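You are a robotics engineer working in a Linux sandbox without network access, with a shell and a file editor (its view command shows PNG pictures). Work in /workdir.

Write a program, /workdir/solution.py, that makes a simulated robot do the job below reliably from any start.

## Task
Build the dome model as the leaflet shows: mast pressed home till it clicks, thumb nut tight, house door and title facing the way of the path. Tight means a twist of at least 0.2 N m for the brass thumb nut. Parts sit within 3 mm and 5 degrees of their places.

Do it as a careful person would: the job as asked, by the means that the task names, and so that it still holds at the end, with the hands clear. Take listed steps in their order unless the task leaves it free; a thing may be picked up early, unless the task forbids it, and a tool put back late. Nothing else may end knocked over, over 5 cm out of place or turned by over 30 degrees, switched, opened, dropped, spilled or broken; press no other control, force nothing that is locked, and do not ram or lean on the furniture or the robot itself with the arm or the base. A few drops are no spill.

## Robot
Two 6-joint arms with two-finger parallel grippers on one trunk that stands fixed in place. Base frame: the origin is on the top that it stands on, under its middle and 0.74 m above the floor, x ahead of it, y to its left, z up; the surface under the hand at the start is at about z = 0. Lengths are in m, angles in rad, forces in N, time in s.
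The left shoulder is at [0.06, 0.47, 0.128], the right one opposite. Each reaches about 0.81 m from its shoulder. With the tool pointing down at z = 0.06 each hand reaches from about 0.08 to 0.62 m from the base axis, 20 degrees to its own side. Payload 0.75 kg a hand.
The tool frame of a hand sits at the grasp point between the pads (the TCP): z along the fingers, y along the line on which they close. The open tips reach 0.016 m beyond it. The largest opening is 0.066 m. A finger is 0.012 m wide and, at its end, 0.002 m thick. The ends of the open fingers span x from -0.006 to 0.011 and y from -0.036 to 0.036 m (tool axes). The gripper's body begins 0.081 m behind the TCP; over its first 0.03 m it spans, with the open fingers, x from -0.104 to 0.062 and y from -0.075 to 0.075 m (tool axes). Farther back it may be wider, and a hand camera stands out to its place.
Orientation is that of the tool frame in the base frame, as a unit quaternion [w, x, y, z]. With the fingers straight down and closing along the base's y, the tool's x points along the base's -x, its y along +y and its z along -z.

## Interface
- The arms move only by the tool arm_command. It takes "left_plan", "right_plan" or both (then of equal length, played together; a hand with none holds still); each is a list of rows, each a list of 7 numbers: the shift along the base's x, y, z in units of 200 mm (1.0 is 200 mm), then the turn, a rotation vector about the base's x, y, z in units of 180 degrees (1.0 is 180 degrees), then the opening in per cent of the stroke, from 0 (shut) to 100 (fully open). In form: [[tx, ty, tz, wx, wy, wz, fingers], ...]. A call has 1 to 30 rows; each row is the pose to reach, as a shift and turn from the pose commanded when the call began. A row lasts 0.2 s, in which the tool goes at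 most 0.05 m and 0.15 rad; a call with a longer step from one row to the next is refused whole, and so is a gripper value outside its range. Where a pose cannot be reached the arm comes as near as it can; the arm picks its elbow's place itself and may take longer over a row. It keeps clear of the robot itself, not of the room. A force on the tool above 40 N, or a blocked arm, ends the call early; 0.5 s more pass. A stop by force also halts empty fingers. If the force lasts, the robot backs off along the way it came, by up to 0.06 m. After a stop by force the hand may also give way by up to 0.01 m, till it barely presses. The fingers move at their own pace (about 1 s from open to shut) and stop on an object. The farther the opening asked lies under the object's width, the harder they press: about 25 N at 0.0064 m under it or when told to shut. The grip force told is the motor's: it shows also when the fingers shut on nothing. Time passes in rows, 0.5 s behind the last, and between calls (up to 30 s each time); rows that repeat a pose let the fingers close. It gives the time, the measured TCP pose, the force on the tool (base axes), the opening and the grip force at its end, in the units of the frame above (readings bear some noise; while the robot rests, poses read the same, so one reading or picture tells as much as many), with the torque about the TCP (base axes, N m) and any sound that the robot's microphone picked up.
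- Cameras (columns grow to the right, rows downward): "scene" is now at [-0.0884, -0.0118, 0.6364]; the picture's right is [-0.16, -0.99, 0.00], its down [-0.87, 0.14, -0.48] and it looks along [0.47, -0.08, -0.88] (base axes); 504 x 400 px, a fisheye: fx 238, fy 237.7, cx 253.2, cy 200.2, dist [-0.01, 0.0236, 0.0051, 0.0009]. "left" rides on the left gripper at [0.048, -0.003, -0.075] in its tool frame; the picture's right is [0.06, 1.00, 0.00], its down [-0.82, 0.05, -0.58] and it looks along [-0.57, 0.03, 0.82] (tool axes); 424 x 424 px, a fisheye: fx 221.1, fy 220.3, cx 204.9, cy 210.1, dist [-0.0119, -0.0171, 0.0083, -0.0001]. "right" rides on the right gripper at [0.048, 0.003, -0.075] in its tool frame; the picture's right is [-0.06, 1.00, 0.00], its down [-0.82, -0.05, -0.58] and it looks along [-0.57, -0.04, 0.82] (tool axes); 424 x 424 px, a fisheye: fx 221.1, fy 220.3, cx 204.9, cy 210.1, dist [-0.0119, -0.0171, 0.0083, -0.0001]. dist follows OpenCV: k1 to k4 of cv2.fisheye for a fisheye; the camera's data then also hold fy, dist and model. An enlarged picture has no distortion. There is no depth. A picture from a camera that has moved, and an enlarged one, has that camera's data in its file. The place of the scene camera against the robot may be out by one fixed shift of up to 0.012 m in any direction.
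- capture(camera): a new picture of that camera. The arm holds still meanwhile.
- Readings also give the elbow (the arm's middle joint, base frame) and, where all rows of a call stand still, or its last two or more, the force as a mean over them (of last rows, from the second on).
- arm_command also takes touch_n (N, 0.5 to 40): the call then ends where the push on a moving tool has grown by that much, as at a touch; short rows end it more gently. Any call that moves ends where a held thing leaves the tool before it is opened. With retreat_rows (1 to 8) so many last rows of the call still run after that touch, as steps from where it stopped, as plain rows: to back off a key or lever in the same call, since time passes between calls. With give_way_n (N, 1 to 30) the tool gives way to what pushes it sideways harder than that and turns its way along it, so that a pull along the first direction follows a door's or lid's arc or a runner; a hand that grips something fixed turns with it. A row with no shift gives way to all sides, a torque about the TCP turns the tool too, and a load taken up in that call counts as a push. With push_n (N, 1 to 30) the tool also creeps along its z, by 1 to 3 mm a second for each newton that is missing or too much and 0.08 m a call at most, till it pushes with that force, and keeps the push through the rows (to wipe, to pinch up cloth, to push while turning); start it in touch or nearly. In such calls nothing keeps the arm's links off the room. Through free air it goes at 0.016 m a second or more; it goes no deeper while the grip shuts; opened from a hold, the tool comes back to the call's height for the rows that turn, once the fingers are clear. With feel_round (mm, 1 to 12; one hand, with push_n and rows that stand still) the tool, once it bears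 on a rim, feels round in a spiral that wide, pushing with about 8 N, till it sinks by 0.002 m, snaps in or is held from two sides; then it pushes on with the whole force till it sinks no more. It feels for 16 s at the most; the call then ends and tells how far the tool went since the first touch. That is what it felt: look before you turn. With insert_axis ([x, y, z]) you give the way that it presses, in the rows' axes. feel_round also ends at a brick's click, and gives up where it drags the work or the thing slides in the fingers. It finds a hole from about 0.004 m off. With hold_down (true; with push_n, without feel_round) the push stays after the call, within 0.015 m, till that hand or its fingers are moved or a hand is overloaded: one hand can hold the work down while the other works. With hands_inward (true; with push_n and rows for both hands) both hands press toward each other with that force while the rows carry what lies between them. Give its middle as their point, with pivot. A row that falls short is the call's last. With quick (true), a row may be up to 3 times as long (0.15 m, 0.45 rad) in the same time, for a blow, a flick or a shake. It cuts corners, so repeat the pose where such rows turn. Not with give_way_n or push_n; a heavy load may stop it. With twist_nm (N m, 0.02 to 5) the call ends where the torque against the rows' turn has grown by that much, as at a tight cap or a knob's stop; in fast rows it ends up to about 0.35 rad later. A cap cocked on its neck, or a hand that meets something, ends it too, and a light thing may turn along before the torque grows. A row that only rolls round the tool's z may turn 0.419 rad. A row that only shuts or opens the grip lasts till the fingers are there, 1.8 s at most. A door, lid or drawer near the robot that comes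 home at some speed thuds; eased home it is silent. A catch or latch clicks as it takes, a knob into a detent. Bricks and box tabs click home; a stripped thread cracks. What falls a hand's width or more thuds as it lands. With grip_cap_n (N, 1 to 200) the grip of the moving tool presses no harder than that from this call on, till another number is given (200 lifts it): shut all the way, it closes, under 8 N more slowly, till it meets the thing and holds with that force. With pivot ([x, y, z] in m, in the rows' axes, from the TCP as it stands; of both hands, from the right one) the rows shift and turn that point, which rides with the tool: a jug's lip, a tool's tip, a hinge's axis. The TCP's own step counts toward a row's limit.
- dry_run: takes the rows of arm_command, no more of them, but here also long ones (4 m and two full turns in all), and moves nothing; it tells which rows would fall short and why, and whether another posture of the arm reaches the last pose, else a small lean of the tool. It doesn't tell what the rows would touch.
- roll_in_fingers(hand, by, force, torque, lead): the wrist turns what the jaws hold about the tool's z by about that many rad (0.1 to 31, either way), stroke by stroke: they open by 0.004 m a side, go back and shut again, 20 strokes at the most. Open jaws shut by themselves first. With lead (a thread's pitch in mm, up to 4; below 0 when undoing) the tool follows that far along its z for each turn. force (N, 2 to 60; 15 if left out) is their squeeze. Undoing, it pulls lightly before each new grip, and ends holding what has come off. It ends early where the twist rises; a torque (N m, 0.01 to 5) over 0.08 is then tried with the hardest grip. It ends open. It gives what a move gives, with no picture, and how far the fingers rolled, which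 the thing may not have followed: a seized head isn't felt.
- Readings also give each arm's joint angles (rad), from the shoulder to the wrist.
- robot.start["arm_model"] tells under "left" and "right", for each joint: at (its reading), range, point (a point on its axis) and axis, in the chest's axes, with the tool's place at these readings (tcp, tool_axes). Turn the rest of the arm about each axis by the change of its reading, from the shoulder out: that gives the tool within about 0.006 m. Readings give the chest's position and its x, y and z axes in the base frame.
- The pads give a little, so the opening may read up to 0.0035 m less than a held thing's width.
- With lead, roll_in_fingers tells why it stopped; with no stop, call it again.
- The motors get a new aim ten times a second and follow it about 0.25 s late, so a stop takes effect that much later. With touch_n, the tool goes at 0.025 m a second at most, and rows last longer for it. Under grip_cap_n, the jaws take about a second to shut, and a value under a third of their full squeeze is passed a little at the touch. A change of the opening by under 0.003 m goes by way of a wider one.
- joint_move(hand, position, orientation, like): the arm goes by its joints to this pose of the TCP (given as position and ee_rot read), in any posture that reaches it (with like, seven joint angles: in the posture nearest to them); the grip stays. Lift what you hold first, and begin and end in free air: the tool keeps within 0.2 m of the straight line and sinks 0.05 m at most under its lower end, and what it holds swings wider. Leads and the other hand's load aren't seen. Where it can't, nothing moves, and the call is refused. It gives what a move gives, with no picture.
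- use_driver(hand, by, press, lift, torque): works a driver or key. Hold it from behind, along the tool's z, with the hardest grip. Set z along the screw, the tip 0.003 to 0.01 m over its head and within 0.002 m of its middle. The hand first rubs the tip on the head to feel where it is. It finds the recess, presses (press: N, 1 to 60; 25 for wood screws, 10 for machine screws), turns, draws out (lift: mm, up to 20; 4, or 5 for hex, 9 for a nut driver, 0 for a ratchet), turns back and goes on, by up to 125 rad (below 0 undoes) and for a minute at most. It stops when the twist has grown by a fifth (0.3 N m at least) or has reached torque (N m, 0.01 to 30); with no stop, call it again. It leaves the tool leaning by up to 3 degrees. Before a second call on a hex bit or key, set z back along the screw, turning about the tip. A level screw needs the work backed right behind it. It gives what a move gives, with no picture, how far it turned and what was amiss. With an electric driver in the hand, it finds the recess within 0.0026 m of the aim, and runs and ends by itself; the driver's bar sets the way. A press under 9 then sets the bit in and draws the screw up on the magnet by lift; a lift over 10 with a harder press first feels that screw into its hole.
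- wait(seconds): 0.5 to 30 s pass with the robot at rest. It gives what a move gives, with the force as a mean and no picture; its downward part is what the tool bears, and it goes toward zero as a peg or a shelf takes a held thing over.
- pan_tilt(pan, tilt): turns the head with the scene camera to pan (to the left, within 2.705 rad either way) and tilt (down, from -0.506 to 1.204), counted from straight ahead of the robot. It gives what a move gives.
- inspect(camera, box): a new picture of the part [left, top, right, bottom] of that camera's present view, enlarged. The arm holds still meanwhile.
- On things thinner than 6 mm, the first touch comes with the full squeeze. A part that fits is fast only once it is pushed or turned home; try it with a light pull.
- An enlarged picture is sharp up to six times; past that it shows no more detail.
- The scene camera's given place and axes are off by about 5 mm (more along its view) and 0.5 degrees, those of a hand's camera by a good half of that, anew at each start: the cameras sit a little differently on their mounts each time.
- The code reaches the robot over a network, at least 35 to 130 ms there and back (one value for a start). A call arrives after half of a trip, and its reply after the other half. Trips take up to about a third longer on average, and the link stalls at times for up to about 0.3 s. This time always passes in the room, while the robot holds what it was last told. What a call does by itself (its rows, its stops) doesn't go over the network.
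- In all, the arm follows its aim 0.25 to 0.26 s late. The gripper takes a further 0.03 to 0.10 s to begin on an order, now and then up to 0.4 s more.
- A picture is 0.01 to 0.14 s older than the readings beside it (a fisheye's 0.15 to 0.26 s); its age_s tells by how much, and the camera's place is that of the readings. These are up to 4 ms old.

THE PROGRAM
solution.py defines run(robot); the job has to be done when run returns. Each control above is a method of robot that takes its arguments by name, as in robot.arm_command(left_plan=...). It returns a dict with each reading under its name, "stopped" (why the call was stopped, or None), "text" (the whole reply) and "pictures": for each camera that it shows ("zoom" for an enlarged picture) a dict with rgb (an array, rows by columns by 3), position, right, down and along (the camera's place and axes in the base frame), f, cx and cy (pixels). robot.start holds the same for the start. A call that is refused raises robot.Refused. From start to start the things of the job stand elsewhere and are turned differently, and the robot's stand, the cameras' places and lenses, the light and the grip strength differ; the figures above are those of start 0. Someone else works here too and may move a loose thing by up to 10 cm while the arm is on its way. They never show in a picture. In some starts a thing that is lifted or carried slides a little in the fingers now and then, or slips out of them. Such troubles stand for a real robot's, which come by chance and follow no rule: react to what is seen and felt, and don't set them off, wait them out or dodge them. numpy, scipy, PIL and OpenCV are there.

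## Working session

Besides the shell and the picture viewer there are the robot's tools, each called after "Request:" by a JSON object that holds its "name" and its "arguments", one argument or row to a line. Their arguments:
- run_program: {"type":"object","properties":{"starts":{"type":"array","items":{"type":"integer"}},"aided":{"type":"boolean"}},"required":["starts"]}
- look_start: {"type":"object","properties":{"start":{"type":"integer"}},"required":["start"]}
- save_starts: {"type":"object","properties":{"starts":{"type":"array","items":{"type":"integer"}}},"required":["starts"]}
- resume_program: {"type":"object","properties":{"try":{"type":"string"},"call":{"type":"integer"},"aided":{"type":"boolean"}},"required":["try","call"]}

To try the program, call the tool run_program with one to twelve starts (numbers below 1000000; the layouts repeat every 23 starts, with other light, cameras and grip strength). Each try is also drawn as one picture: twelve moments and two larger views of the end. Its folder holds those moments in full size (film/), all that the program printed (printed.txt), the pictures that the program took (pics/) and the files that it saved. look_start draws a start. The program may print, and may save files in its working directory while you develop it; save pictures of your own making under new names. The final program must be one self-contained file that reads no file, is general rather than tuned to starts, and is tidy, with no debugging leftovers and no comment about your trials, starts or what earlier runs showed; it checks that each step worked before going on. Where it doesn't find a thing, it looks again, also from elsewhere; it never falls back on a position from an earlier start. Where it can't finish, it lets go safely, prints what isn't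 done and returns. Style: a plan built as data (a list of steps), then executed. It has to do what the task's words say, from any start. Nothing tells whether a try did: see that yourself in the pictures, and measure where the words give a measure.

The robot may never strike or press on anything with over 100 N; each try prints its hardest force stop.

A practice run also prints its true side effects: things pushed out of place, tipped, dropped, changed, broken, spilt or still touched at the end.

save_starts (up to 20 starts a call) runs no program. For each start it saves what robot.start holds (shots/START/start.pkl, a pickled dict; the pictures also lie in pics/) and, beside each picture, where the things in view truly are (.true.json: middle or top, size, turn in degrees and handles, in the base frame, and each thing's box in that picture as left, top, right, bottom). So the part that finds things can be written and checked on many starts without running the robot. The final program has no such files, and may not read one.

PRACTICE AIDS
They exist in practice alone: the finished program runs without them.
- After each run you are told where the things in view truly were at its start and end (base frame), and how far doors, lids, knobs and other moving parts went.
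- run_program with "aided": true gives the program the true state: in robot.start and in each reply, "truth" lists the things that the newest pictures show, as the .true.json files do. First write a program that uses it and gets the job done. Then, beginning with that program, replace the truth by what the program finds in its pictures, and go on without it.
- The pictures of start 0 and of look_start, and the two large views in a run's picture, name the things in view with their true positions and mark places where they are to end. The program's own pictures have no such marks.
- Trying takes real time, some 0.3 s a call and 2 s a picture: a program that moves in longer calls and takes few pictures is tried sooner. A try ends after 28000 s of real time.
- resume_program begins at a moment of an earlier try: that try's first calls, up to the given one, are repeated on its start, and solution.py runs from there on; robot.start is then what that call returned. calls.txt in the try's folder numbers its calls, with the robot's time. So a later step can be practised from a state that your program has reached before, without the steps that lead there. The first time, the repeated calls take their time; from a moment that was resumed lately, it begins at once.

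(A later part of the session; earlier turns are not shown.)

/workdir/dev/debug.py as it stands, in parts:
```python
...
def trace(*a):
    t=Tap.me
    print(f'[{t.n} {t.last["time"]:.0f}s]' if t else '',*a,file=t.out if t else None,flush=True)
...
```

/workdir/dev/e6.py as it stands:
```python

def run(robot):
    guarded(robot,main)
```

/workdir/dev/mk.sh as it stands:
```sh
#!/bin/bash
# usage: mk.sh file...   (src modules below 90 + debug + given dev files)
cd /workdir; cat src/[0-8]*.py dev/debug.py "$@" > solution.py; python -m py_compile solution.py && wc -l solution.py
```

```bash
cd /workdir; cat src/27_kinds.py; sed -n '/^def nut_faces/,/^def finger_faces/p' solution.py; sed -n '/^def spare_for/,/^class Room/p' solution.py; cat dev/ed.py; grep -n "def fit_part" -A32 src/80_steps.py
```

```text
class Kind:
    """What is known of one kind of thing, in its own axes and in mm.

    keys: the paints to search for.
    ups: the directions that may point up when it lies at rest, the steadiest first; leans: others that it may show.
    turns: how often it looks the same in one turn about z; flips: whether it does so upside down.
    pinches: the ways to hold it, best first, each a point, the closing direction and the width.
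    marks: the points that must meet their places as it goes in, to within play; entry: how far above its seat that
    begins; drive: how much of that is left to be pressed or screwed. stand_off: from how far the fingers come to it.
    """

    def __init__(self, faces, keys, ups=(UP,), leans=(), turns=1, flips=False, pinches=(), marks=((0, 0, 0),), play=0.7,
                 entry=0, drive=0, stand_off=60):
        self.shape, self.keys, self.turns = Shape(faces), keys, turns
        points = self.shape.points
        low, high = points.min(0), points.max(0)
        self.middle = (low + high) / 2
        self.radius = np.linalg.norm(points - self.middle, axis=1).max()
        self.rests = [self._resting(up) for up in ups]
        self.lies = self.rests + [self._resting(up) for up in leans]
        self.height = max(apply(rest, points)[:, 2].max() for rest in self.rests)
        sides = [np.eye(4)] + [shift(z=high[2]) @ turn_x(np.pi)] * flips
        self.likes = [turn_z(2 * np.pi * k / turns) @ side for k in range(turns) for side in sides]
        self.pinches = [(np.array(point) * MM, unit(axis), width * MM) for point, axis, width in pinches]
        self.marks, self.play, self.entry, self.drive = np.array(marks) * MM, play * MM, entry * MM, drive * MM
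        self.stand_off = stand_off * MM

    def _resting(self, up):
        """The pose in which it lies on the level z = 0 with its middle over the origin."""
        T = turn_x(np.pi) if up[2] == -1 else pose(swing(up, UP))
        return shift(*-apply(T, self.middle)[:2], -apply(T, self.shape.points)[:, 2].min()) @ T

    def yaws(self, rest, step):
        """Turns about the upright, that many degrees apart, in which it looks different as it lies thus."""
        if self is LEAFLET:
            return np.arange(-24, 25, 4) * DEG
        return np.arange(0, 360 / (self.turns if abs(rest[2, 2]) > 0.99 else 1) - 1, step) * DEG

    def misfit(self, T):
        """The shift of its middle and the turn, likenesses apart, that it shows at this pose against the origin."""
        tilts = [angle_between((T @ like)[:3, 2], UP) for like in self.likes]
        turns = [norm(rotvec(T @ like)) for like in self.likes]
        return apply(T, self.middle) - self.middle, min(tilts if self.turns > 8 else turns)


def leaflet_faces():
    return loft([apply(turn_y(32 * DEG), rectangle(1, 426, z)) for z in np.linspace(0, 302, 11)], "white")


BOARD = Kind(board_faces(), ["lawn", "sand"],
             pinches=[((*at, 9), axis, 20) for at in (RED_TREE_AT, *GREEN_TREES_AT) for axis in (X + Y, X - Y)]
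             + [(R @ (RIB_RADIUS + 2, 0, 8), R @ Y, 14) for R in (rot(angle * DEG * UP) for angle in RIB_ANGLES)])
RACK = Kind(rack_faces(), ["pine", "burnt"])
HOLDER = Kind(holder_faces(), ["pine", "walnut"],
              pinches=[((0, y, 8.5), axis, 20.5) for y in (0, 60, 120) for axis in (X, Y)])
LEAFLET = Kind(leaflet_faces(), ["white"])
HOUSE = Kind(house_faces(), ["roof", "yellow"], (UP, X, -X, Y, -Y),
             pinches=[((0, 0, 21), X, 44), ((0, 0, 21), Y, 36)], marks=rectangle(44, 36, 0), entry=6)
MAST = Kind(mast_faces(), ["walnut"], (X, UP), turns=4,
            pinches=[((0, 0, z), X, 14) for z in (95, 65, 35)], entry=16, drive=3.5)
HUB = Kind(hub_faces(), ["orange"], (UP, -UP), turns=4, pinches=[((0, 0, 10), X, 56), ((0, 0, 10), X + Y, 56)], entry=38)
RIB = Kind(rib_faces(), ["ply"], (Y, -Y),
           pinches=[((x, 0, z), Y, 6) for x, z in ((-21, 90), (-41, 104), (-8, 60), (-62, 116), (0, 35))]
           + [((-2, 0, 39), (1, 0, 0.16), 14), ((-46, 0, 106.5), (0.63, 0, 0.78), 14)],
           marks=[(0, 0, 0), (-82, 0, 118)], entry=13.5)
DISC = Kind(tube(26, 3.45, 0, 8, "white", bore="dark"), ["white"], turns=12, flips=True,
            pinches=[((0, 0, 4), X, 52)], entry=19.5)
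NUT = Kind(nut_faces(), ["brass"], (UP, -UP, X), turns=12,
           pinches=[((0, 0, 9.5), X, 28)], entry=13, drive=6.5, stand_off=40)
RING = Kind(tube(90, 80, 0, 10, "teal", 64), ["teal"], turns=16, flips=True,
            pinches=[((85, 0, 5), X, 10)], marks=circle(85, 0, 4), play=1.5, entry=10)
TITLE = Kind(title_faces(), ["white", "navy"], (UP, Y, -Y),
             pinches=[*(((x, 0, 24), Y, 4) for x in (0, 17, -17)), ((0, 0, 20), X, 60)],
             marks=[(-30, 0, 0), (30, 0, 0)], entry=8)
RED_TREE, GREEN_TREE = (Kind(tree_faces(paint), [paint], (X, UP, -UP), [X - 0.8 * UP], turns=9,
                             pinches=[((0, 0, 51), Y, 35)], entry=13, drive=5)
                        for paint in ("red", "green"))

# Turns after which a thing looks nearly the same but does not fit.
TWINS = {HUB: turn_z(45 * DEG), TITLE: shift(z=34 * MM) @ turn_y(np.pi)}


def patch(xs, y, zs):
    return np.array([(x, y, z) for x in xs for z in zs]) * MM


def door_shows(door, wall):
    """1 for a yellow wall with dark openings, -1 for a plain yellow wall, 0 for anything else."""
    door, wall = np.median(door[:, 2]), np.median(wall[:, 2])
    return int(wall > 0.6) * (int(door < 0.45 * wall) - int(door > 0.8 * wall))


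def print_shows(ground, letters):
    """1 for bright letters on a blue ground, else 0."""
    return int(np.median(ground[:, 2]) < -0.15 and np.percentile(letters[:, 0], 90) > np.median(ground[:, 0]) + 0.5)


FRONTS = {HOUSE: (patch((-11, -9, -7, 6, 9, 12), -18.6, (17, 19.5, 22)),
                  patch((-18, -1, 18), -18.6, range(12, 29, 4)), door_shows),
          TITLE: (patch(range(-24, 25, 6), -2.1, (14, 20, 31)), patch(range(-20, 21), -2.1, (24, 26)), print_shows)}
def nut_faces():
    """A knurled head on a narrow boss."""
    profile = ((3.1, 0), (7, 0), (7, 5), (14, 5), (14, 15), (3.1, 15), (3.1, 0))
    return loft([circle(r, z, 24) for r, z in profile], ["brass", "knurl", "brass", "knurl", "brass", "dark"], capped=False)


def title_faces():
    """The print is on the face toward -y."""
    sheet = [(x, -2.03, z) for x, z in ((-28, 11), (28, 11), (28, 33), (-28, 33))]
    return block(60, 4, 0, 34, "white") + [(sheet, "navy")]


def tree_faces(paint):
    trunk = loft([circle(3, 0, 16), circle(3.8, 1, 16), circle(3.8, 33, 16)], "burnt")
    crown = ((7, 33), (16, 38), (18, 44.3), (18, 58.3), (14, 69), (5, 76))
    return trunk + loft([circle(r, z, 9) for r, z in crown], paint)


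# Cuts through a finger, in the tool's axes: z, least x, greatest x, inner y, outer y (y from the pad outward).
FINGER_CUTS = np.array([(-80, -20.5, 23.5, 7, 24), (-62, -23.8, 29.7, 7, 22), (-54, -25.7, 31.9, 6.6, 21.5),
                        (-47, -23.5, 25.9, 5.9, 22), (-43, -22.2, 21.8, 5.5, 23.1), (-33, -18.8, 18.1, 4.8, 23),
                        (16, -2, 8, 0.3, 1.7)])


def finger_faces(side):
def spare_for(width):
    """The opening with which the fingers come to a thing of this width."""
    return min(STROKE, 1.15 * width + 14 * MM)


def hand_clouds(gap):
    """Points on the fingertips and on the rest of a hand, in the tool's axes."""
    tips, knuckles = (np.vstack([(points + (0, gap / 2, 0)) * (1, side, 1) for side in (1, -1)])
                      for points in (TIP_CLOUD, KNUCKLE_CLOUD))
    return tips, np.vstack([knuckles, PALM.cloud(14 * MM)])


def limb_cloud(arm, q):
    """Points on the forearm and the upper half of the upper arm."""
    joints = arm.link.frames(q + arm.errors[3:9])[1] + arm.errors[:3]
    ends = ((joints[1] + joints[2]) / 2, joints[2]), (joints[2], joints[4])
    return np.vstack([np.linspace(a, b, 12) + side for a, b in ends for side in ball(0, 0.035)])


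def strain(arm, poses):
    """How awkward each of these poses is for the arm; infinite where it is out of reach."""
    q = arm.angles_for(poses)
    wrist = poses[..., :3, :3] @ arm.link.wrist + poses[..., :3, 3] - arm.link.shoulder
    fine = ((q > JOINT_RANGE[:, 0]) & (q < JOINT_RANGE[:, 1])).all(-1) & (np.linalg.norm(wrist[..., :2], axis=-1) > 0.11)
    beyond = (q - np.clip(q, *JOINT_EASE.T)) / np.abs(JOINT_RANGE - JOINT_EASE).min(1)
    out, post = (poses[..., :3, 3] - arm.link.shoulder)[..., :2], -arm.link.shoulder[:2]
    round_post = np.maximum(0, 1 - np.abs(unit(out) @ (post[1], -post[0])) / 0.14) * ((out - post) @ post > 0)
    return np.where(fine, (beyond ** 2).sum(-1) + 0.02 * q[..., 5] ** 2 + 8 * round_post ** 2, np.inf)


def body_cost(arm, hand, grasp, rise):
    """The cost of a pose near the robot's post or the arm's own foot, where the robot keeps its distance."""
    poses = [shift(z=rise) @ hand, hand @ shift(z=-grasp.stand_off), hand]
    points = np.vstack([apply(T, np.vstack(hand_clouds(STROKE))) for T in poses])
    for centre, wary in ((arm.link.shoulder, 0.16), (np.zeros(3), 0.09)):
        if np.linalg.norm((points - centre)[:, :2], axis=1).min() < wary:
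            inward = unit((centre - hand[:3, 3]) * (1, 1, 0))
            barred = arm.barred(poses + [shift(*inward * step * MM) @ hand for step in (6, 12, 18)])
            return np.inf if any(barred[:-2]) else barred[-2] + 0.5 * barred[-1]
    return 0.0


@functools.cache
def grasps_of(kind):
    """The tool's poses on a part, but for those that its likenesses add."""
    grasps, room, tips = [], Room([kind.shape.cloud(2 * MM)], floor=False), np.array([(-2, 0, 16), (8, 0, 16)]) * MM
    for rank, (point, axis, width) in enumerate(kind.pinches):
        straight = unit(cross(axis, cross(axis, UP)))
        for angle in (0, *(side * a for a in (10, 20, 30, 45, 60, 75, 90, 110, 135) for side in (1, -1))):
            z = rot(axis * angle * DEG) @ straight
            for y in (axis, -axis):
                T = pose(np.c_[cross(y, z), y, z], point) @ shift(*-PAD * (kind is not NUT, 1, 1))
                for rest in kind.rests:
                    down = -(rest @ T)[2, 2]
                    if down > 0.45 and abs((rest @ T)[2, 1]) < 0.2:
                        T = T @ shift(z=min(0, apply(rest @ T, tips)[:, 2].min() - 1.3 * MM) / down)
                if all(room.round_hand(T @ shift(z=-back), spare_for(width)) > 2 * MM for back in (0, 0.015, 0.03)):
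                    grasps.append(Grasp(T, width, kind.stand_off, 0.25 * rank + 0.4 * (kind is RIB and T[0, 0] < 0)))
    return grasps


class Room:
def sub(f,a,b,n=1):
    f='/workdir/'+f; s=open(f).read(); assert s.count(a)>=1,(f,a); open(f,'w').write(s.replace(a,b) if n==0 else s.replace(a,b,n))
def between(f,a,b,new):
    """replaces from a up to (not including) b"""
    f='/workdir/'+f; s=open(f).read(); i=s.index(a); j=s.index(b,i+len(a)) if b else len(s); open(f,'w').write(s[:i]+new+s[j:])
```

```bash
cd /workdir; diff -r src dev/src_037 && echo src-same; dev/mk.sh dev/e6.py
```

```text
src-same
2398 solution.py
```

Request:
{"name": "run_program", "arguments": {
  "starts": [100,102,105],
  "aided": true
}}

```text
start 100: the program ran to its end; ended at 1965 s after 1691 calls; force stops 0; side effects: none; picture: runs/038_start100/film.png
truly, at the start (base frame, m): site board middle [0.233, 0.056, 0.018], turned -96.0 degrees; plywood rib middle [0.188, 0.297, 0.074], turned -87.0 degrees; plywood rib middle [0.222, 0.298, 0.074], turned -87.0 degrees; plywood rib middle [0.256, 0.3, 0.074], turned -87.0 degrees; plywood rib middle [0.29, 0.301, 0.074], turned -87.0 degrees; plywood rib middle [0.323, 0.303, 0.074], turned -87.0 degrees; plywood rib middle [0.358, 0.304, 0.074], turned -87.0 degrees; plywood rib middle [0.392, 0.306, 0.074], turned -87.0 degrees; plywood rib middle [0.425, 0.308, 0.074], turned -87.0 degrees; green model tree middle [0.323, 0.298, 0.047], turned 90.0 degrees; green model tree middle [0.388, 0.518, 0.038], turned 67.0 degrees; red model tree middle [0.356, 0.46, 0.047], turned 110.0 degrees; title plate middle [0.2, 0.435, 0.026], turned -90.0 degrees; model house middle [0.444, 0.033, 0.023], turned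 118.0 degrees; crown hub middle [0.129, -0.17, 0.009], turned -165.0 degrees; clamp disc middle [0.142, -0.261, 0.004], turned -34.0 degrees
truly, at the end (base frame, m): site board middle [0.233, 0.056, 0.018], turned -96.0 degrees; plywood rib middle [0.251, -0.005, 0.085], turned -74.0 degrees; plywood rib middle [0.289, 0.026, 0.085], turned -29.0 degrees; plywood rib middle [0.203, 0.0, 0.085], turned -119.0 degrees; plywood rib middle [0.294, 0.073, 0.085], turned 16.0 degrees; plywood rib middle [0.173, 0.037, 0.085], turned -164.0 degrees; plywood rib middle [0.264, 0.111, 0.085], turned 61.0 degrees; plywood rib middle [0.178, 0.086, 0.085], turned 151.0 degrees; plywood rib middle [0.215, 0.116, 0.085], turned 106.0 degrees; green model tree middle [0.358, 0.169, 0.058], turned 33.0 degrees; green model tree middle [0.331, -0.082, 0.058], turned -6.0 degrees; red model tree middle [0.137, 0.193, 0.058], turned 34.0 degrees; title plate middle [0.102, -0.039, 0.037], turned -97.0 degrees; model house middle [0.183, 0.061, 0.043], turned -96.0 degrees; crown hub middle [0.234, 0.055, 0.142], turned -95.0 degrees; clamp disc middle [0.233, 0.056, 0.155], turned -72.0 degrees
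The dome model is built.

start 102: the program ran to its end; ended at 1965 s after 1671 calls; force stops 0; side effects: none; picture: runs/038_start102/film.png
truly, at the start (base frame, m): site board middle [0.249, 0.025, 0.018], turned 170.0 degrees; plywood rib middle [0.262, 0.265, 0.074], turned -91.0 degrees; plywood rib middle [0.296, 0.264, 0.074], turned -91.0 degrees; plywood rib middle [0.33, 0.263, 0.074], turned -91.0 degrees; plywood rib middle [0.364, 0.263, 0.074], turned -91.0 degrees; plywood rib middle [0.398, 0.262, 0.074], turned -91.0 degrees; plywood rib middle [0.432, 0.261, 0.074], turned -91.0 degrees; plywood rib middle [0.466, 0.26, 0.074], turned -91.0 degrees; plywood rib middle [0.5, 0.26, 0.074], turned -91.0 degrees; green model tree middle [0.409, 0.469, 0.038], turned 92.0 degrees; green model tree middle [0.172, 0.384, 0.038], turned 93.0 degrees; red model tree middle [0.504, 0.368, 0.047], turned -64.0 degrees; title plate middle [0.287, 0.378, 0.026], turned -86.0 degrees; model house middle [0.08, -0.246, 0.023], turned -19.0 degrees; crown hub middle [0.23, -0.196, 0.009], turned 141.0 degrees; clamp disc middle [0.202, -0.364, 0.004], turned -24.0 degrees
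truly, at the end (base frame, m): site board middle [0.249, 0.025, 0.018], turned 170.0 degrees; plywood rib middle [0.262, -0.036, 0.085], turned -78.0 degrees; plywood rib middle [0.302, -0.009, 0.085], turned -33.0 degrees; plywood rib middle [0.214, -0.027, 0.085], turned -123.0 degrees; plywood rib middle [0.31, 0.038, 0.085], turned 12.0 degrees; plywood rib middle [0.187, 0.012, 0.085], turned -168.0 degrees; plywood rib middle [0.283, 0.078, 0.085], turned 57.0 degrees; plywood rib middle [0.196, 0.059, 0.085], turned 147.0 degrees; plywood rib middle [0.236, 0.087, 0.085], turned 102.0 degrees; green model tree middle [0.104, -0.061, 0.058], turned 99.0 degrees; green model tree middle [0.353, -0.106, 0.058], turned 59.0 degrees; red model tree middle [0.393, 0.111, 0.058], turned -20.0 degrees; title plate middle [0.165, 0.163, 0.037], turned 170.0 degrees; model house middle [0.258, 0.074, 0.043], turned 169.0 degrees; crown hub middle [0.249, 0.025, 0.142], turned 170.0 degrees; clamp disc middle [0.248, 0.025, 0.155], turned -139.0 degrees
The dome model is built.

start 105: the program ran to its end; ended at 1860 s after 1694 calls; force stops 0; side effects: none; picture: runs/038_start105/film.png
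truly, at the start (base frame, m): site board middle [0.297, -0.057, 0.018], turned -90.0 degrees; plywood rib middle [0.275, 0.221, 0.074], turned -95.0 degrees; plywood rib middle [0.309, 0.218, 0.074], turned -95.0 degrees; plywood rib middle [0.342, 0.215, 0.074], turned -95.0 degrees; plywood rib middle [0.376, 0.212, 0.074], turned -95.0 degrees; plywood rib middle [0.41, 0.208, 0.074], turned -95.0 degrees; plywood rib middle [0.444, 0.205, 0.074], turned -95.0 degrees; plywood rib middle [0.478, 0.202, 0.074], turned -95.0 degrees; plywood rib middle [0.512, 0.199, 0.074], turned -95.0 degrees; green model tree middle [0.163, 0.148, 0.038], turned 95.0 degrees; green model tree middle [0.147, 0.31, 0.038], turned 119.0 degrees; red model tree middle [0.492, 0.411, 0.038], turned -18.0 degrees; title plate middle [0.255, 0.336, 0.026], turned -91.0 degrees; model house middle [0.201, -0.48, 0.023], turned -31.0 degrees; crown hub middle [0.138, -0.269, 0.009], turned 114.0 degrees; clamp disc middle [0.279, -0.425, 0.004], turned -167.0 degrees
truly, at the end (base frame, m): site board middle [0.297, -0.057, 0.018], turned -90.0 degrees; plywood rib middle [0.321, -0.116, 0.085], turned -67.0 degrees; plywood rib middle [0.355, -0.081, 0.085], turned -22.0 degrees; plywood rib middle [0.272, -0.115, 0.085], turned -112.0 degrees; plywood rib middle [0.355, -0.033, 0.085], turned 23.0 degrees; plywood rib middle [0.238, -0.081, 0.085], turned -158.0 degrees; plywood rib middle [0.321, 0.001, 0.085], turned 68.0 degrees; plywood rib middle [0.238, -0.034, 0.085], turned 157.0 degrees; plywood rib middle [0.272, 0.001, 0.085], turned 113.0 degrees; green model tree middle [0.408, -0.182, 0.058], turned 41.0 degrees; green model tree middle [0.407, 0.069, 0.058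], turned 120.0 degrees; red model tree middle [0.185, 0.068, 0.058], turned -80.0 degrees; title plate middle [0.177, -0.165, 0.037], turned -89.0 degrees; model house middle [0.246, -0.057, 0.043], turned -90.0 degrees; crown hub middle [0.297, -0.058, 0.142], turned 180.0 degrees; clamp disc middle [0.296, -0.058, 0.155], turned -90.0 degrees
The dome model is built.
```

```bash
cd /workdir; cp dev/final_037.py solution.py; cd dev; python tr.py 38:100 | grep -i "tree\|TROUBLE" | cut -c1-420; echo; python tr.py 38:102 | grep -i "nut\|TROUBLE" | cut -c1-520; echo; python tr.py 38:105 | grep "TROUBLE" | cut -c1-520
```

```text
 {green tree 2 0.44/0.13} {green tree 2 0.38/0.18} {green tree 2 0.48/0.16} {green tree 2 0.48/0.16}

734 nut 7.07 r45r45@9 l0l0 L1.0 L0.3 C20>0.0/1.0 shut26.3 L2.4 L7.4 L0.8 C4>5.0/1.4 lower(1.6,z4.8,0.6d) check(1.7,z0.2,0.3d)
782 nut 0.83 l0l0 L3.2 L4.7 L0.1 C17>-0.4/1.2 shut25.7 L1.7 L0.9 C6>-1.6/0.9 lower(0.6,z-0.3,0.3d) check(0.4,z-0.1,0.2d)
Traceback (most recent call last):
  File "/workdir/dev/tr.py", line 28, in <module>
    elif w=='nut': x=nums(t); out+=f' N{x[2]:.1f}(h{np.hypot(*x[4:6]):.1f},{x[6]:.0f})'
                                                                            ~^^^
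IndexError: index 6 is out of bounds for axis 0 with size 6
Traceback (most recent call last):
  File "/workdir/dev/tr.py", line 28, in <module>
    elif w=='nut': x=nums(t); out+=f' N{x[2]:.1f}(h{np.hypot(*x[4:6]):.1f},{x[6]:.0f})'
                                                                            ~^^^
IndexError: index 6 is out of bounds for axis 0 with size 6
Traceback (most recent call last):
  File "/workdir/dev/tr.py", line 28, in <module>
    elif w=='nut': x=nums(t); out+=f' N{x[2]:.1f}(h{np.hypot(*x[4:6]):.1f},{x[6]:.0f})'
                                                                            ~^^^
IndexError: index 6 is out of bounds for axis 0 with size 6
```

```bash
cd /workdir/dev; sed -i "s/ N{x\[2\]:.1f}(h{np.hypot(\*x\[4:6\]):.1f},{x\[6\]:.0f})/ N{x[2]:.1f}/" tr.py; python tr.py 38:100 | grep -i "tree\|TROUBLE" | cut -c1-420; echo; python tr.py 38:102 | grep -i "nut\|TROUBLE" | cut -c1-520; echo; python tr.py 38:105 | grep "TROUBLE" | cut -c1-520; grep -h "shut nut" ../runs/03[0-8]*/trace.txt | awk '{print $5}' | sort -n | awk '{a[NR]=$1} END{print NR,a[1],a[2],a[3],a[int(NR/100)],a[int(NR/2)],a[NR-int(NR/100)],a[NR]}'
```

```text
 {green tree 2 0.44/0.13} {green tree 2 0.38/0.18} {green tree 2 0.48/0.16} {green tree 2 0.48/0.16}
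1274 red tree 0.0 l0l0 L1.9 L2.5 L0.6 C17>-0.1/1.3 shut33.5 L3.5 L4.0 L0.7 C16>-0.0/1.2 lower(0.2,z0.3,0.5d) check(0.3,z0.4,0.4d)
1327 green tree 1 1.79 l30l30 L3.1 L0.8 C20>0.5/0.9 shut33.5 L2.7 L5.3 L0.1 C19>-0.1/0.7 lower(0.0,z-0.0,0.7d) check(0.4,z0.2,0.1d) {green tree 2 0.65/0.49} {green tree 2 0.66/0.47} {green tree 2 0.37/0.36} {green tree 2 0.35/0.30}
1388 green tree 2 inf  |1388 TROUBLE no grasp takes the green tree 2 to its place
1394 green tree 2 10.82 l30l45@148 r45r45@107 l45l45
1394 green tree 2 8.96 l7l45@5 r45r45@139 l0l0 L1.8T L2.9 L0.2 C17>0.2/1.0 shut33.8 L2.5T L1.5 C14>-0.2/1.4 lower(0.3,z1.0,0.3d) check(3.4,z1.4,0.3d)
1450 green tree 2 5.26 r31r30@120 l45l45 L2.0 L6.4 L0.7 C16>0.6/1.5 shut33.5 L1.3 L3.4 L0.8 C3>1.4/1.2 lower(1.5,z0.5,0.9d) check(2.5,z0.0,0.8d)
1504 green tree 2 1.52 l45l45 L7.7T L7.4 L0.8 C17>0.0/1.0 shut33.5 G21 L1.6 L1.7 L0.6 C17>0.2/0.5 lower(1.1,z0.0,0.7d) check(0.6,z0.2,0.1d)

734 nut 7.07 r45r45@9 l0l0 L1.0 L0.3 C20>0.0/1.0 shut26.3 L2.4 L7.4 L0.8 C4>5.0/1.4 lower(1.6,z4.8,0.6d) check(1.7,z0.2,0.3d)
782 nut 0.83 l0l0 L3.2 L4.7 L0.1 C17>-0.4/1.2 shut25.7 L1.7 L0.9 C6>-1.6/0.9 lower(0.6,z-0.3,0.3d) check(0.4,z-0.1,0.2d)
834 nut 0.85 l0l0 L0.7 L0.5 C21>0.2/0.9 shut25.7 L1.9 L1.4T L0.5 C14>6.8/1.2 lower(0.1,z6.7,0.2d) N6.5 N6.4 W0.12:1 L3.1 L5.8 L0.6 C14>0.3/1.1 shut25.7 N6.1 W0.08:6 L2.3 L2.8 L0.4 C18>0.8/1.4 shut25.7 N5.0 W0.06:6 L3.2 L1.8 L0.8 C19>0.7/1.1 shut25.7 N4.2 W0.06:6 L1.4 L2.0 L0.9 C18>-2.5/0.8 shut26.0 N3.2 W0.06:6 L2.1 L3.4 L0.9 C17>0.3/1.5 shut25.7 N2.5 W0.06:6 L2.5 L2.4 L0.8 C18>-1.2/1.2 shut26.0 N1.6 W0.07:6 L2.7 L2.3 L0.5 C18>0.4/0.6 shut25.9 N0.8 W0.07:1,10,16,16,22,28,22,11,14 L2.9 L2.0 L1.3 L0.3 C20>0.2/1.2 shu

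473 25.4 25.5 25.5 25.5 25.9 26.5 47.3
```

```bash
cd /workdir; cat > solution.py <<'E'
import numpy as np
def show(r):
    print(r['left_position'], r['left_wrist_force'], r['left_finger_gap'], r['left_joint angles'], r['left_ee_rot'], r.get('stopped'))
def run(robot):
    r=robot.start; show(r)
    g=100*r['left_finger_gap']/0.066
    robot.capture(camera='left'); robot.inspect(camera='left',box=[130,110,290,270])
    robot.capture(camera='scene'); robot.inspect(camera='scene',box=[170,110,250,190])
    robot.capture(camera='right')
    for k in range(5):
        show(robot.arm_command(left_plan=[[0,0,-0.015,0,0,0,g]]))
    robot.capture(camera='left'); robot.inspect(camera='left',box=[130,110,290,270])
    show(robot.arm_command(left_plan=[[0,0,0,0,0,0,0]]*3))
E
sed -n '792,860p' runs/037_start102/calls.txt | awk '{printf "%s %.1f %s; ",$1,$2-p,substr($4,1,3); p=$2}'
```

```text
792 981.1 arm; 793 1.8 arm; 794 0.1 cap; 795 0.2 ins; 796 0.2 ins; 797 1.6 arm; 798 0.1 cap; 799 0.1 ins; 800 0.2 ins; 801 2.8 arm; 802 2.4 arm; 803 0.9 arm; 804 0.8 arm; 805 0.9 arm; 806 0.8 arm; 807 1.8 arm; 808 1.5 arm; 809 2.6 arm; 810 3.2 arm; 811 1.8 arm; 812 0.1 cap; 813 0.2 ins; 814 0.3 ins; 815 0.2 ins; 816 0.2 ins; 817 0.2 ins; 818 0.2 ins; 819 0.2 ins; 820 0.2 ins; 821 0.2 ins; 822 3.6 arm; 823 1.8 arm; 824 0.1 cap; 825 0.1 ins; 826 0.2 ins; 827 1.6 arm; 828 0.1 cap; 829 0.2 ins; 830 0.1 ins; 831 2.8 arm; 832 2.7 arm; 833 0.8 arm; 834 0.9 arm; 835 0.8 arm; 836 0.9 arm; 837 0.8 arm; 838 1.8 arm; 839 1.5 arm; 840 2.6 arm; 841 3.2 arm; 842 1.8 arm; 843 0.1 cap; 844 0.2 ins; 845 0.3 ins; 846 0.2 ins; 847 0.2 ins; 848 0.2 ins; 849 0.2 ins; 850 0.2 ins; 851 0.2 ins; 852 0.2 ins; 853 3.6 arm; 854 1.8 arm; 855 0.1 cap; 856 0.2 ins; 857 0.1 ins; 858 1.6 arm; 859 0.1 cap; 860 0.2 ins; 
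```

Request:
{"name": "resume_program", "arguments": {
  "try": "037_start102",
  "call": 806
}}

```text
start 102: the program ran to its end; ended at 1001 s after 13 calls; force stops 0; side effects: site nut is still touched; picture: runs/039_start102/film.png
truly, at the start (base frame, m): site board middle [0.249, 0.025, 0.018], turned 170.0 degrees; plywood rib middle [0.262, 0.265, 0.074], turned -91.0 degrees; plywood rib middle [0.296, 0.264, 0.074], turned -91.0 degrees; plywood rib middle [0.33, 0.263, 0.074], turned -91.0 degrees; plywood rib middle [0.364, 0.263, 0.074], turned -91.0 degrees; plywood rib middle [0.398, 0.262, 0.074], turned -91.0 degrees; plywood rib middle [0.432, 0.261, 0.074], turned -91.0 degrees; plywood rib middle [0.466, 0.26, 0.074], turned -91.0 degrees; plywood rib middle [0.5, 0.26, 0.074], turned -91.0 degrees; green model tree middle [0.409, 0.469, 0.038], turned 92.0 degrees; green model tree middle [0.172, 0.384, 0.038], turned 93.0 degrees; red model tree middle [0.504, 0.368, 0.047], turned -64.0 degrees; title plate middle [0.287, 0.378, 0.026], turned -86.0 degrees; model house middle [0.08, -0.246, 0.023], turned -19.0 degrees; crown hub middle [0.23, -0.196, 0.009], turned 141.0 degrees; clamp disc middle [0.202, -0.364, 0.004], turned -24.0 degrees
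truly, at the end (base frame, m): site board middle [0.249, 0.025, 0.018], turned 170.0 degrees; plywood rib middle [0.262, -0.037, 0.085], turned -78.0 degrees; plywood rib middle [0.302, -0.009, 0.085], turned -33.0 degrees; plywood rib middle [0.215, -0.028, 0.085], turned -123.0 degrees; plywood rib middle [0.311, 0.038, 0.085], turned 12.0 degrees; plywood rib middle [0.187, 0.012, 0.085], turned -168.0 degrees; plywood rib middle [0.283, 0.078, 0.085], turned 57.0 degrees; plywood rib middle [0.196, 0.059, 0.085], turned 147.0 degrees; plywood rib middle [0.236, 0.087, 0.085], turned 102.0 degrees; green model tree middle [0.409, 0.469, 0.038], turned 92.0 degrees; green model tree middle [0.172, 0.384, 0.038], turned 93.0 degrees; red model tree middle [0.502, 0.368, 0.047], turned -64.0 degrees; title plate middle [0.286, 0.379, 0.026], turned -86.0 degrees; model house middle [0.258, 0.075, 0.043], turned 169.0 degrees; crown hub middle [0.249, 0.025, 0.142], turned 170.0 degrees; clamp disc middle [0.248, 0.025, 0.155], turned -139.0 degrees
[0.4691, 0.0907, 0.0322] [1.4, -1.0, 3.1] 0.0465 [0.747, 0.824, 0.0, 0.934, 0.002, 1.372, 0.253] [0.005, 0.244, 0.97, -0.004] None
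[0.4687, 0.0913, 0.0289] [3.0, -2.5, 1.6] 0.0465 [0.747, 0.824, 0.0, 0.944, 0.002, 1.361, 0.253] [0.005, 0.244, 0.97, -0.004] None
[0.4688, 0.0912, 0.0267] [2.1, -2.2, 0.2] 0.0465 [0.747, 0.826, 0.0, 0.953, 0.002, 1.351, 0.255] [0.006, 0.244, 0.97, -0.004] None
[0.4687, 0.0911, 0.025] [1.6, -1.6, 1.6] 0.0465 [0.747, 0.826, 0.0, 0.958, 0.002, 1.342, 0.255] [0.007, 0.244, 0.97, -0.005] None
[0.4689, 0.0911, 0.0218] [0.8, 0.4, 1.4] 0.0465 [0.747, 0.831, 0.0, 0.958, 0.002, 1.339, 0.255] [0.006, 0.244, 0.97, -0.004] None
[0.4692, 0.0903, 0.0195] [1.7, -1.0, 2.3] 0.0465 [0.747, 0.834, 0.0, 0.96, 0.002, 1.332, 0.255] [0.007, 0.244, 0.97, -0.005] None
[0.469, 0.0905, 0.0184] [-1.3, 1.4, 4.2] 0.0257 [0.747, 0.836, 0.0, 0.96, 0.002, 1.332, 0.255] [0.006, 0.244, 0.97, -0.004] None
```

```bash
cd /workdir; cp dev/final_037.py solution.py; cd dev; cat > crp.py <<'E'
import glob,re,numpy as np
n=0
for f in sorted(glob.glob('../runs/0[23]*/trace.txt')):
    if int(f.split('/')[2][:3])<22: continue
    cr=[]
    for l in open(f):
        m=re.match(r'\[(\d+) (\d+)s\] +(.*)',l)
        if not m: continue
        t=m[3]; w=t.split()[0]
        if w=='line': cr=[]; first=float(t.split()[1])
        elif w=='creep':
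            fz=float(re.findall(r'-?\d+\.?\d*',t)[-1]); cr.append((float(t.split()[1]),fz))
        elif w=='shut' and cr:
            n+=1
            if cr[-1][0]>2.5: print(f.split('/')[2],m[1],t[:24],first,[c[0] for c in cr][-6:],[c[1] for c in cr][-4:])
            cr=[]
        elif w=='lowered' and cr:
            z=float(re.findall(r'-?\d+\.?\d*',re.findall(r'\[([^\[\]]*)\]',t)[-1])[2])
            if cr[-1][0]>2.5 and z>3.5 and 'nut' not in t and 'mast' not in t or z>9: print('   put',f.split('/')[2],m[1],t[:60],[c[0] for c in cr][-6:],[c[1] for c in cr][-4:])
            cr=[]
print(n)
E
python crp.py | cut -c1-190 | tail -70
```

```text
   put 030_start28 602 lowered hub 16.6 [ 0.1 -0.5 16.4  0.5] [25.4, 24.8, 20.6, 17.0, 16.8, 16.6] [2.4, 1.3, 2.3, 4.3]
   put 030_start28 625 lowered hub 17.1 [-1.7  0.  16.8  1. ] [25.6, 24.4, 20.8, 18.5, 17.0, 17.1] [1.0, 2.5, 2.8, 4.4]
   put 030_start28 668 lowered hub 16.5 [-0.1  0.2 16.5  1.1] [29.7, 24.1, 20.8, 16.7, 16.6, 16.5] [2.2, 1.3, 1.8, 3.8]
   put 030_start28 691 lowered hub 16.6 [-1.   0.4 16.7  0.4] [26.8, 23.0, 19.2, 18.1, 16.6, 16.6] [1.1, 1.8, 3.0, 5.4]
   put 030_start28 710 lowered hub 16.8 [-0.8  0.2 16.7  0.7] [26.1, 21.4, 19.4, 16.8, 16.8, 16.8] [1.6, 1.7, 3.5, 5.4]
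   put 030_start28 753 lowered hub 16.0 [-0.1  0.1 16.3  0.9] [23.6, 21.7, 20.1, 16.2, 16.1, 16.0] [2.2, 3.3, 4.1, 6.8]
   put 030_start28 772 lowered hub 16.6 [-0.9 -0.3 16.7  0.4] [29.3, 24.1, 19.4, 17.8, 16.5, 16.6] [2.0, 1.8, 2.7, 4.8]
   put 030_start28 794 lowered hub 16.9 [-0.9 -0.1 16.7  0.5] [26.0, 22.4, 19.3, 17.0, 16.9, 16.9] [1.5, 2.3, 4.9, 6.7]
   put 030_start28 839 lowered hub 16.7 [-1.8  0.3 16.7  0.5] [26.1, 22.7, 20.6, 17.7, 16.8, 16.7] [1.7, 1.8, 4.0, 3.8]
   put 030_start28 858 lowered hub 16.6 [ 0.1 -0.1 16.4  0.3] [24.7, 22.2, 19.5, 16.7, 16.5, 16.6] [1.7, 2.4, 4.6, 7.3]
   put 030_start28 880 lowered hub 17.0 [-0.9 -0.2 16.8  0.1] [26.2, 22.9, 21.6, 19.2, 17.1, 17.0] [2.1, 1.4, 1.9, 4.0]
   put 030_start30 248 lowered rib 1 8.1 [ 0.4 -0.5  7.6  0.6] [15.2, 13.9, 10.6, 8.4, 7.9, 8.1] [1.8, 1.3, 4.3, 5.1]
030_start31 50 shut house 43.2 [0] -2.9 [16.7, 16.1, 15.6] [1.2, 0.7, 2.2]
   put 030_start31 430 lowered rib 4 11.5 [-0.7 -1.6 11.4  1.1] [19.1, 17.5, 15.8, 12.5, 11.6, 11.5] [2.4, 2.7, 9.3, 11.5]
   put 030_start40 436 lowered rib 4 4.2 [-0.1 -0.1  3.9  0.5] [14.0, 10.8, 9.5, 6.7, 5.7, 4.2] [1.1, 0.8, 1.9, 2.8]
   put 030_start43 142 lowered mast 13.4 [ 0.9 -0.3 13.1  0.3] [20.7, 18.9, 14.1, 13.8, 13.4] [1.4, 1.8, 1.4, 5.0]
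030_start43 374 shut rib 2 5.3 [0] 2.2 [13.9, 10.1, 7.8, 6.8, 4.4, 4.2] [0.6, 1.7, 2.3, 1.9]
   put 030_start43 398 lowered rib 2 10.6 [-0.2  1.2 10.4  0.2] [18.1, 17.7, 11.1, 11.0, 10.6] [1.8, 1.6, 1.0, 2.2]
   put 030_start43 1416 lowered green tree 2 13.2 [  2.2   2.2  12.9   0.8] [18.3, 16.3, 15.3, 13.3, 13.2] [2.3, 2.0, 1.8, 6.9]
   put 030_start46 554 lowered rib 5 15.8 [-1.1  0.3 12.8  2.2] [15.9, 15.8] [6.9, 8.5]
   put 030_start59 718 lowered rib 6 11.0 [-1.  -0.  10.9  1. ] [15.1, 13.0, 12.6, 11.4, 11.0] [2.6, 3.2, 5.3, 7.8]
   put 030_start61 640 lowered rib 7 11.8 [  0.9   1.8  11.5   0.8] [18.8, 15.2, 14.0, 12.3, 11.8] [1.2, 1.7, 5.7, 8.7]
   put 031_start25 357 lowered rib 3 11.6 [ 0.  -0.8 11.3  0.8] [11.8, 11.6, 11.6] [1.8, 6.4, 8.0]
031_start25 407 shut rib 3 5.3 [0] 0.7 [18.2, 15.6, 10.7, 8.8, 7.1, 7.0] [1.7, 1.5, 1.7, 1.5]
031_start25 764 shut rib 8 4.9 [0] -1.7 [16.3, 13.4, 13.0, 12.6] [1.4, 1.1, 2.7, 1.8]
   put 031_start25 1260 lowered green tree 1 13.0 [-0.3 -2.3 12.9  0.2] [15.7, 13.2, 13.1, 13.0] [1.3, 3.8, 7.3, 12.4]
   put 031_start25 1336 lowered green tree 2 8.3 [-0.8  1.2  8.4  0.8] [16.7, 11.6, 10.9, 8.9, 8.3] [2.2, 1.5, 2.4, 1.2]
   put 031_start27 210 lowered hub 14.8 [-0.3  0.4 15.   0.4] [26.5, 20.7, 19.7, 16.9, 15.2, 14.8] [1.4, 0.2, 1.6, 2.9]
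   put 031_start27 234 lowered hub 15.3 [-0.8  0.7 15.5  1.4] [24.3, 22.5, 19.5, 18.5, 16.5, 15.3] [1.6, 1.1, 3.9, 2.5]
   put 031_start27 3573 lowered title 4.1 [-0.2 -0.3  3.8  1.2] [7.8, 4.4, 4.2, 4.1] [0.8, 0.8, 0.6, 0.4]
   put 031_start28 295 lowered rib 1 7.7 [ 0.1 -0.6  7.5  0.7] [18.1, 14.6, 12.5, 9.3, 8.9, 7.7] [1.5, 1.8, 1.5, 4.5]
   put 031_start28 425 lowered rib 3 3.9 [ 0.7  0.2  3.9  0.4] [12.6, 9.3, 8.3, 7.5, 5.3, 3.9] [0.9, 1.3, 2.6, 1.3]
   put 031_start28 445 lowered rib 3 14.0 [-1.7  1.4 13.8  3.3] [19.0, 16.2, 14.3, 14.0, 14.0] [2.2, 5.5, 8.1, 10.5]
   put 031_start42 214 lowered hub 7.1 [-0.3 -0.5  6.9  0.5] [15.7, 12.7, 11.1, 7.7, 7.3, 7.1] [2.2, 0.7, 0.2, 2.8]
   put 031_start42 238 lowered hub 4.0 [ 0.4 -0.2  4.1  0.5] [13.4, 10.9, 10.4, 6.2, 4.7, 4.0] [0.9, 1.4, 2.7, 2.1]
   put 031_start42 267 lowered hub 6.8 [-0.1 -0.3  6.8  1.2] [15.7, 12.9, 11.8, 9.3, 8.4, 6.8] [0.9, 1.0, 2.6, 1.6]
   put 036_start34 95 lowered house 4.7 [ 0.9 -0.4  4.2  1.7] [9.0, 8.4, 5.7, 4.7] [2.1, 1.6, 2.8, 3.2]
   put 036_start34 164 lowered mast 13.5 [  0.2   0.2  12.5   0.7] [16.1, 14.4, 13.8, 13.5] [0.4, 1.3, 3.2, 3.2]
   put 036_start34 302 lowered rib 1 16.7 [-0.8  0.8 11.7  1.3] [18.2, 16.9, 16.7] [3.9, 9.7, 12.8]
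036_start34 465 shut rib 3 5.3 [0] 0.7 [17.3, 16.5, 13.7, 11.0, 10.1, 9.6] [0.9, 0.8, 1.8, 2.2]
   put 036_start34 1604 lowered green tree 2 11.8 [-0.2  1.  11.8  0.5] [19.3, 16.8, 15.0, 12.4, 11.8] [1.4, 1.7, 2.0, 4.1]
   put 036_start47 1726 lowered title 6.6 [-0.4 -2.6  8.1  6. ] [13.1, 11.1, 10.2, 8.7, 6.8, 6.6] [0.7, 1.7, 5.1, 10.5]
   put 036_start49 759 lowered disc 18.9 [-0.8 -1.6 18.9  0.4] [21.4, 19.5, 18.9, 18.9] [2.0, 1.9, 4.2, 5.8]
   put 036_start49 1268 lowered ring 13.8 [-0.9  0.4 13.6  0.2] [16.8, 16.1, 15.6, 13.8] [0.3, 0.8, 2.4, 1.5]
   put 036_start56 252 lowered rib 1 9.0 [ 0.7 -0.3  8.9  1.5] [15.8, 15.9, 12.8, 9.4, 9.0, 9.0] [1.8, 2.2, 3.2, 5.9]
   put 036_start64 159 lowered mast 13.1 [-0.1 -0.6 12.8  1.9] [18.0, 16.9, 14.2, 13.1, 13.1] [1.2, 1.0, 3.2, 5.0]
   put 036_start64 176 lowered mast 13.5 [-1.6 -1.6 13.3  2.4] [20.4, 17.2, 14.1, 13.6, 13.5] [0.9, 3.5, 6.7, 8.2]
   put 036_start64 193 lowered mast 15.8 [-0.6 -0.6 15.   2.8] [19.4, 16.1, 15.9, 15.8] [1.6, 1.2, 5.3, 7.8]
   put 036_start64 229 lowered mast 15.2 [ 0.2 -1.2 14.7  1.9] [19.1, 17.2, 15.3, 15.2] [0.5, 2.5, 5.7, 7.0]
   put 036_start64 245 lowered mast 15.3 [ 0.  -1.  15.4  2.5] [20.2, 18.9, 15.3, 15.3, 15.3] [1.0, 4.1, 5.4, 8.5]
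   put 036_start64 262 lowered mast 15.7 [ 1.1 -1.3 15.2  2.8] [19.8, 19.1, 16.0, 15.9, 15.7] [2.3, 5.7, 8.4, 11.6]
   put 036_start64 299 lowered mast 19.8 [  0.8   0.2  21.    1.4] [20.0, 19.8, 19.8] [0.9, 5.8, 7.2]
   put 036_start64 312 lowered mast 21.4 [-0.4 -0.7 21.6  1.5] [21.4, 21.4] [7.2, 8.6]
   put 036_start64 326 lowered mast 19.9 [ 0.4 -0.6 21.3  1.6] [20.2, 19.7, 19.9] [1.8, 5.6, 7.5]
   put 036_start64 361 lowered mast 16.2 [  0.5   1.7  16.    1.5] [23.2, 19.5, 17.5, 16.2, 16.2] [1.4, 2.3, 6.7, 9.5]
   put 036_start64 377 lowered mast 14.1 [  0.9   2.2  13.4   2. ] [18.6, 15.6, 14.6, 14.1, 14.1] [1.0, 7.0, 9.7, 12.4]
   put 036_start64 392 lowered mast 13.0 [  1.    2.9  13.4   1.8] [18.9, 15.4, 13.4, 13.1, 13.0] [2.5, 2.2, 8.3, 10.4]
   put 036_start64 427 lowered mast 13.1 [  2.1   2.7  13.1   1.9] [18.3, 15.3, 13.8, 13.3, 13.1] [2.0, 5.0, 12.2, 16.9]
   put 036_start64 442 lowered mast 13.6 [  2.1   1.5  13.4   1.1] [18.6, 15.6, 13.8, 13.7, 13.6] [1.4, 7.2, 11.9, 16.7]
   put 036_start64 457 lowered mast 13.3 [  1.7   0.8  13.    1.1] [19.6, 17.1, 13.8, 13.6, 13.3] [2.2, 2.9, 10.3, 16.0]
   put 036_start64 479 lowered mast 13.7 [  2.1   0.8  13.7   0.8] [19.5, 16.1, 14.0, 13.8, 13.7] [1.4, 5.0, 7.2, 9.7]
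   put 036_start64 494 lowered mast 13.4 [  1.2   2.9  13.6   2. ] [19.8, 16.8, 13.8, 13.8, 13.4] [2.8, 4.4, 7.2, 9.5]
   put 036_start64 510 lowered mast 13.5 [  1.2   2.3  13.9   2.2] [18.9, 15.9, 13.7, 13.6, 13.5] [3.2, 4.7, 7.2, 10.2]
   put 038_start100 194 lowered hub 10.8 [-0.6 -0.3 10.8  0.5] [21.2, 17.2, 16.3, 14.4, 10.9, 10.8] [1.5, 1.9, 1.5, 1.9]
038_start100 1640 shut title 2.9 [0] -2.5 [16.7, 14.6, 12.5, 12.1] [1.0, 1.4, 1.3, 2.0]
   put 038_start105 312 lowered rib 2 6.7 [ 0.4  0.4  6.5  0.6] [16.5, 14.1, 12.5, 9.0, 7.6, 6.7] [0.4, 0.4, 1.2, 2.5]
038_start105 365 shut rib 2 5.3 [0] 1.7 [13.2, 11.3, 8.1, 6.2, 4.2, 3.1] [0.2, 1.6, 2.1, 2.1]
   put 038_start105 733 lowered rib 6 10.7 [-0.3 -0.5 10.5  0.3] [20.7, 18.7, 14.0, 14.0, 11.3, 10.7] [0.8, 2.2, 1.1, 2.8]
038_start105 785 shut rib 7 5.3 [0] 2.6 [13.2, 10.9, 9.0, 7.0, 5.9, 4.8] [1.8, 1.8, 1.6, 2.0]
1680
```

```bash
cd /workdir/dev; cat res.py | head -50; cat lg.py | head -40; grep -n "JOINT_RANGE\b.*=\|JOINT_EASE.*=\|TOUCHING.*=\|STIFFNESS.*=" -A1 ../solution.py | head -20
```

```text
"""res.py RUN:START CALL -> dev/state.py : the builder's state after the fit whose last picture is CALL"""
from sh import *
import base64,zlib
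d=rundir(sys.argv[1]); n=int(sys.argv[2]); L,F,X=logof(d)
f=[f for f in F if max(f['ns'])<=n][-1]; print('state of call',max(f['ns']))
st=pickle.load(open(d+'/start.pkl','rb'))
if 'state' in st: mounts=st['state']['mounts']; st=st['state']['start']
else:
    b=Builder(Fake(st)); mounts=[a.camera.eye.T for a in b.rig.arms]
    st={k:v for k,v in st.items() if k not in('truth','text')}; st['pictures']={c:{**p,'rgb':p['rgb']*0} for c,p in st['pictures'].items()}
P=f['poses']
if 'parents' not in f:
    near=lambda a,b,r:np.linalg.norm((P[a]-P[b])[:2,3])<r
    f['parents']={k:(('mast' if k in('hub','disc') else 'board') if k not in('board','ring','nut') and near(k,'board',.12) else 'holder' if k in('title','mast') else 'rack' if k[:3]=='rib' else None,k=='mast') for k in P}
    f['scene_eye']=f['eyes'][1]
aims=[None,None]
for m,nm,k,r in L[:n]:
    for i,side in enumerate(('left','right')):
        if nm=='joint_move' and k['hand']==side:
            w,x,y,z=k['orientation']; aims[i]=pose(Rotation.from_quat([x,y,z,w]).as_matrix(),k['position'])
        elif nm=='arm_command' and side+'_plan' in k and aims[i] is not None: aims[i]=moved_by(aims[i],np.array(k[side+'_plan'][-1][:6])*ROW_UNITS)
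S=dict(aims=aims,start=st,mounts=mounts,f={k:f.get(k) for k in('poses','parents','scene_eye','hands','covs','grasps')})
def plain(x):
    if isinstance(x,np.ndarray): return ('A',x.shape,str(x.dtype),x.tobytes())
    if isinstance(x,dict): return {k:plain(v) for k,v in x.items()}
    if isinstance(x,(list,tuple)): return [plain(v) for v in x]
    return x.item() if isinstance(x,np.generic) else x
open('state.py','w').write(f'''
import base64,zlib
def unplain(x):
    if isinstance(x,tuple): return np.frombuffer(x[3],x[2]).reshape(x[1]).copy()
    if isinstance(x,dict): return {{k:unplain(v) for k,v in x.items()}}
    return [unplain(v) for v in x] if isinstance(x,list) else x
STATE=unplain(pickle.loads(zlib.decompress(base64.b64decode({base64.b64encode(zlib.compress(pickle.dumps(plain(S))))!r}))))
def resumed(robot,fn):
    class R:
        start={{**STATE['start'],'state':STATE}}; Refused=robot.Refused
        def __getattr__(s,k): return getattr(robot,k)
    def g(b):
        f=STATE['f']; rig=b.rig; b.surveyed=True; rig.camera.eye.T=f['scene_eye']
        for i,(a,m,h) in enumerate(zip(rig.arms,STATE['mounts'],f['hands'])):
            a.camera.eye.T=m; a.errors=h[2]; a.hand.T=h[0]
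            a.cov=f['covs'][i] if f['covs'] else block_diag(a.cov[:9,:9]*0.01,PLAY)
        for k,T in f['poses'].items(): t=b.things[k]; t.parent,t.T,t.known=None,T,True
        for k,(p,fast) in f['parents'].items():
            if k not in f['poses']: continue
            t=b.things[k]; t.fast=fast
            if p and p.endswith('hand'):
                i=p.startswith('right'); a=rig.arms[i]; t.attach(a.hand); a.held=t; a.opening=0.0; a.grasp=Grasp(*f['grasps'][i])
            elif p: t.attach(b.things[p])
"""lg.py RUN:START from to side: joint log"""
import pickle,sys,glob,numpy as np
np.set_printoptions(precision=2,suppress=True,linewidth=200)
r,s=sys.argv[1].split(':'); d=glob.glob(f'/workdir/runs/{int(r):03d}_start{s}')[0]; log=pickle.load(open(d+'/log.pkl','rb'))[0]; side=sys.argv[4]
for n,name,k,rep in log:
    if int(sys.argv[2])<=n<=int(sys.argv[3]) and 'left_position' in rep:
        p=k.get(side+'_plan'); print(n,name[:5],len(p) if p else '',np.array(p[-1])*[200,200,200,180,180,180,1] if p else '',np.array(rep[side+'_joint angles'])[[0,1,3,4,5,6]],np.array(rep[side+'_position'])*1000,rep[side+'_wrist_force'],rep[side+'_finger_gap'])
1014:SAG, STIFFNESS = 0.007, 170.0
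1015-RUN_UP = (0, 0.25, 0.5, 0.7, 0.84, 0.94, 1)
--
1598:JOINT_RANGE = np.array([(-2.6, 2.6), (-1.7, 1.12), (0.6, 2.95), (-2.2, 2.2), (0.3, 2.07), (-2.9, 2.9)])
1599:JOINT_EASE = np.array([(-2.0, 2.0), (-1.5, 0.95), (0.85, 2.7), (-1.2, 1.2), (0.6, 1.95), (-2.6, 2.6)])
1600-PALM_CORNERS = PALM.points[PALM.points[:, 2] > -0.15]
1601:TOUCHING, SPARE, ROOMY = 1.5 * MM, 8 * MM, 25 * MM
1602-
--
1627:    fine = ((q > JOINT_RANGE[:, 0]) & (q < JOINT_RANGE[:, 1])).all(-1) & (np.linalg.norm(wrist[..., :2], axis=-1) > 0.11)
1628-    beyond = (q - np.clip(q, *JOINT_EASE.T)) / np.abs(JOINT_RANGE - JOINT_EASE).min(1)
```

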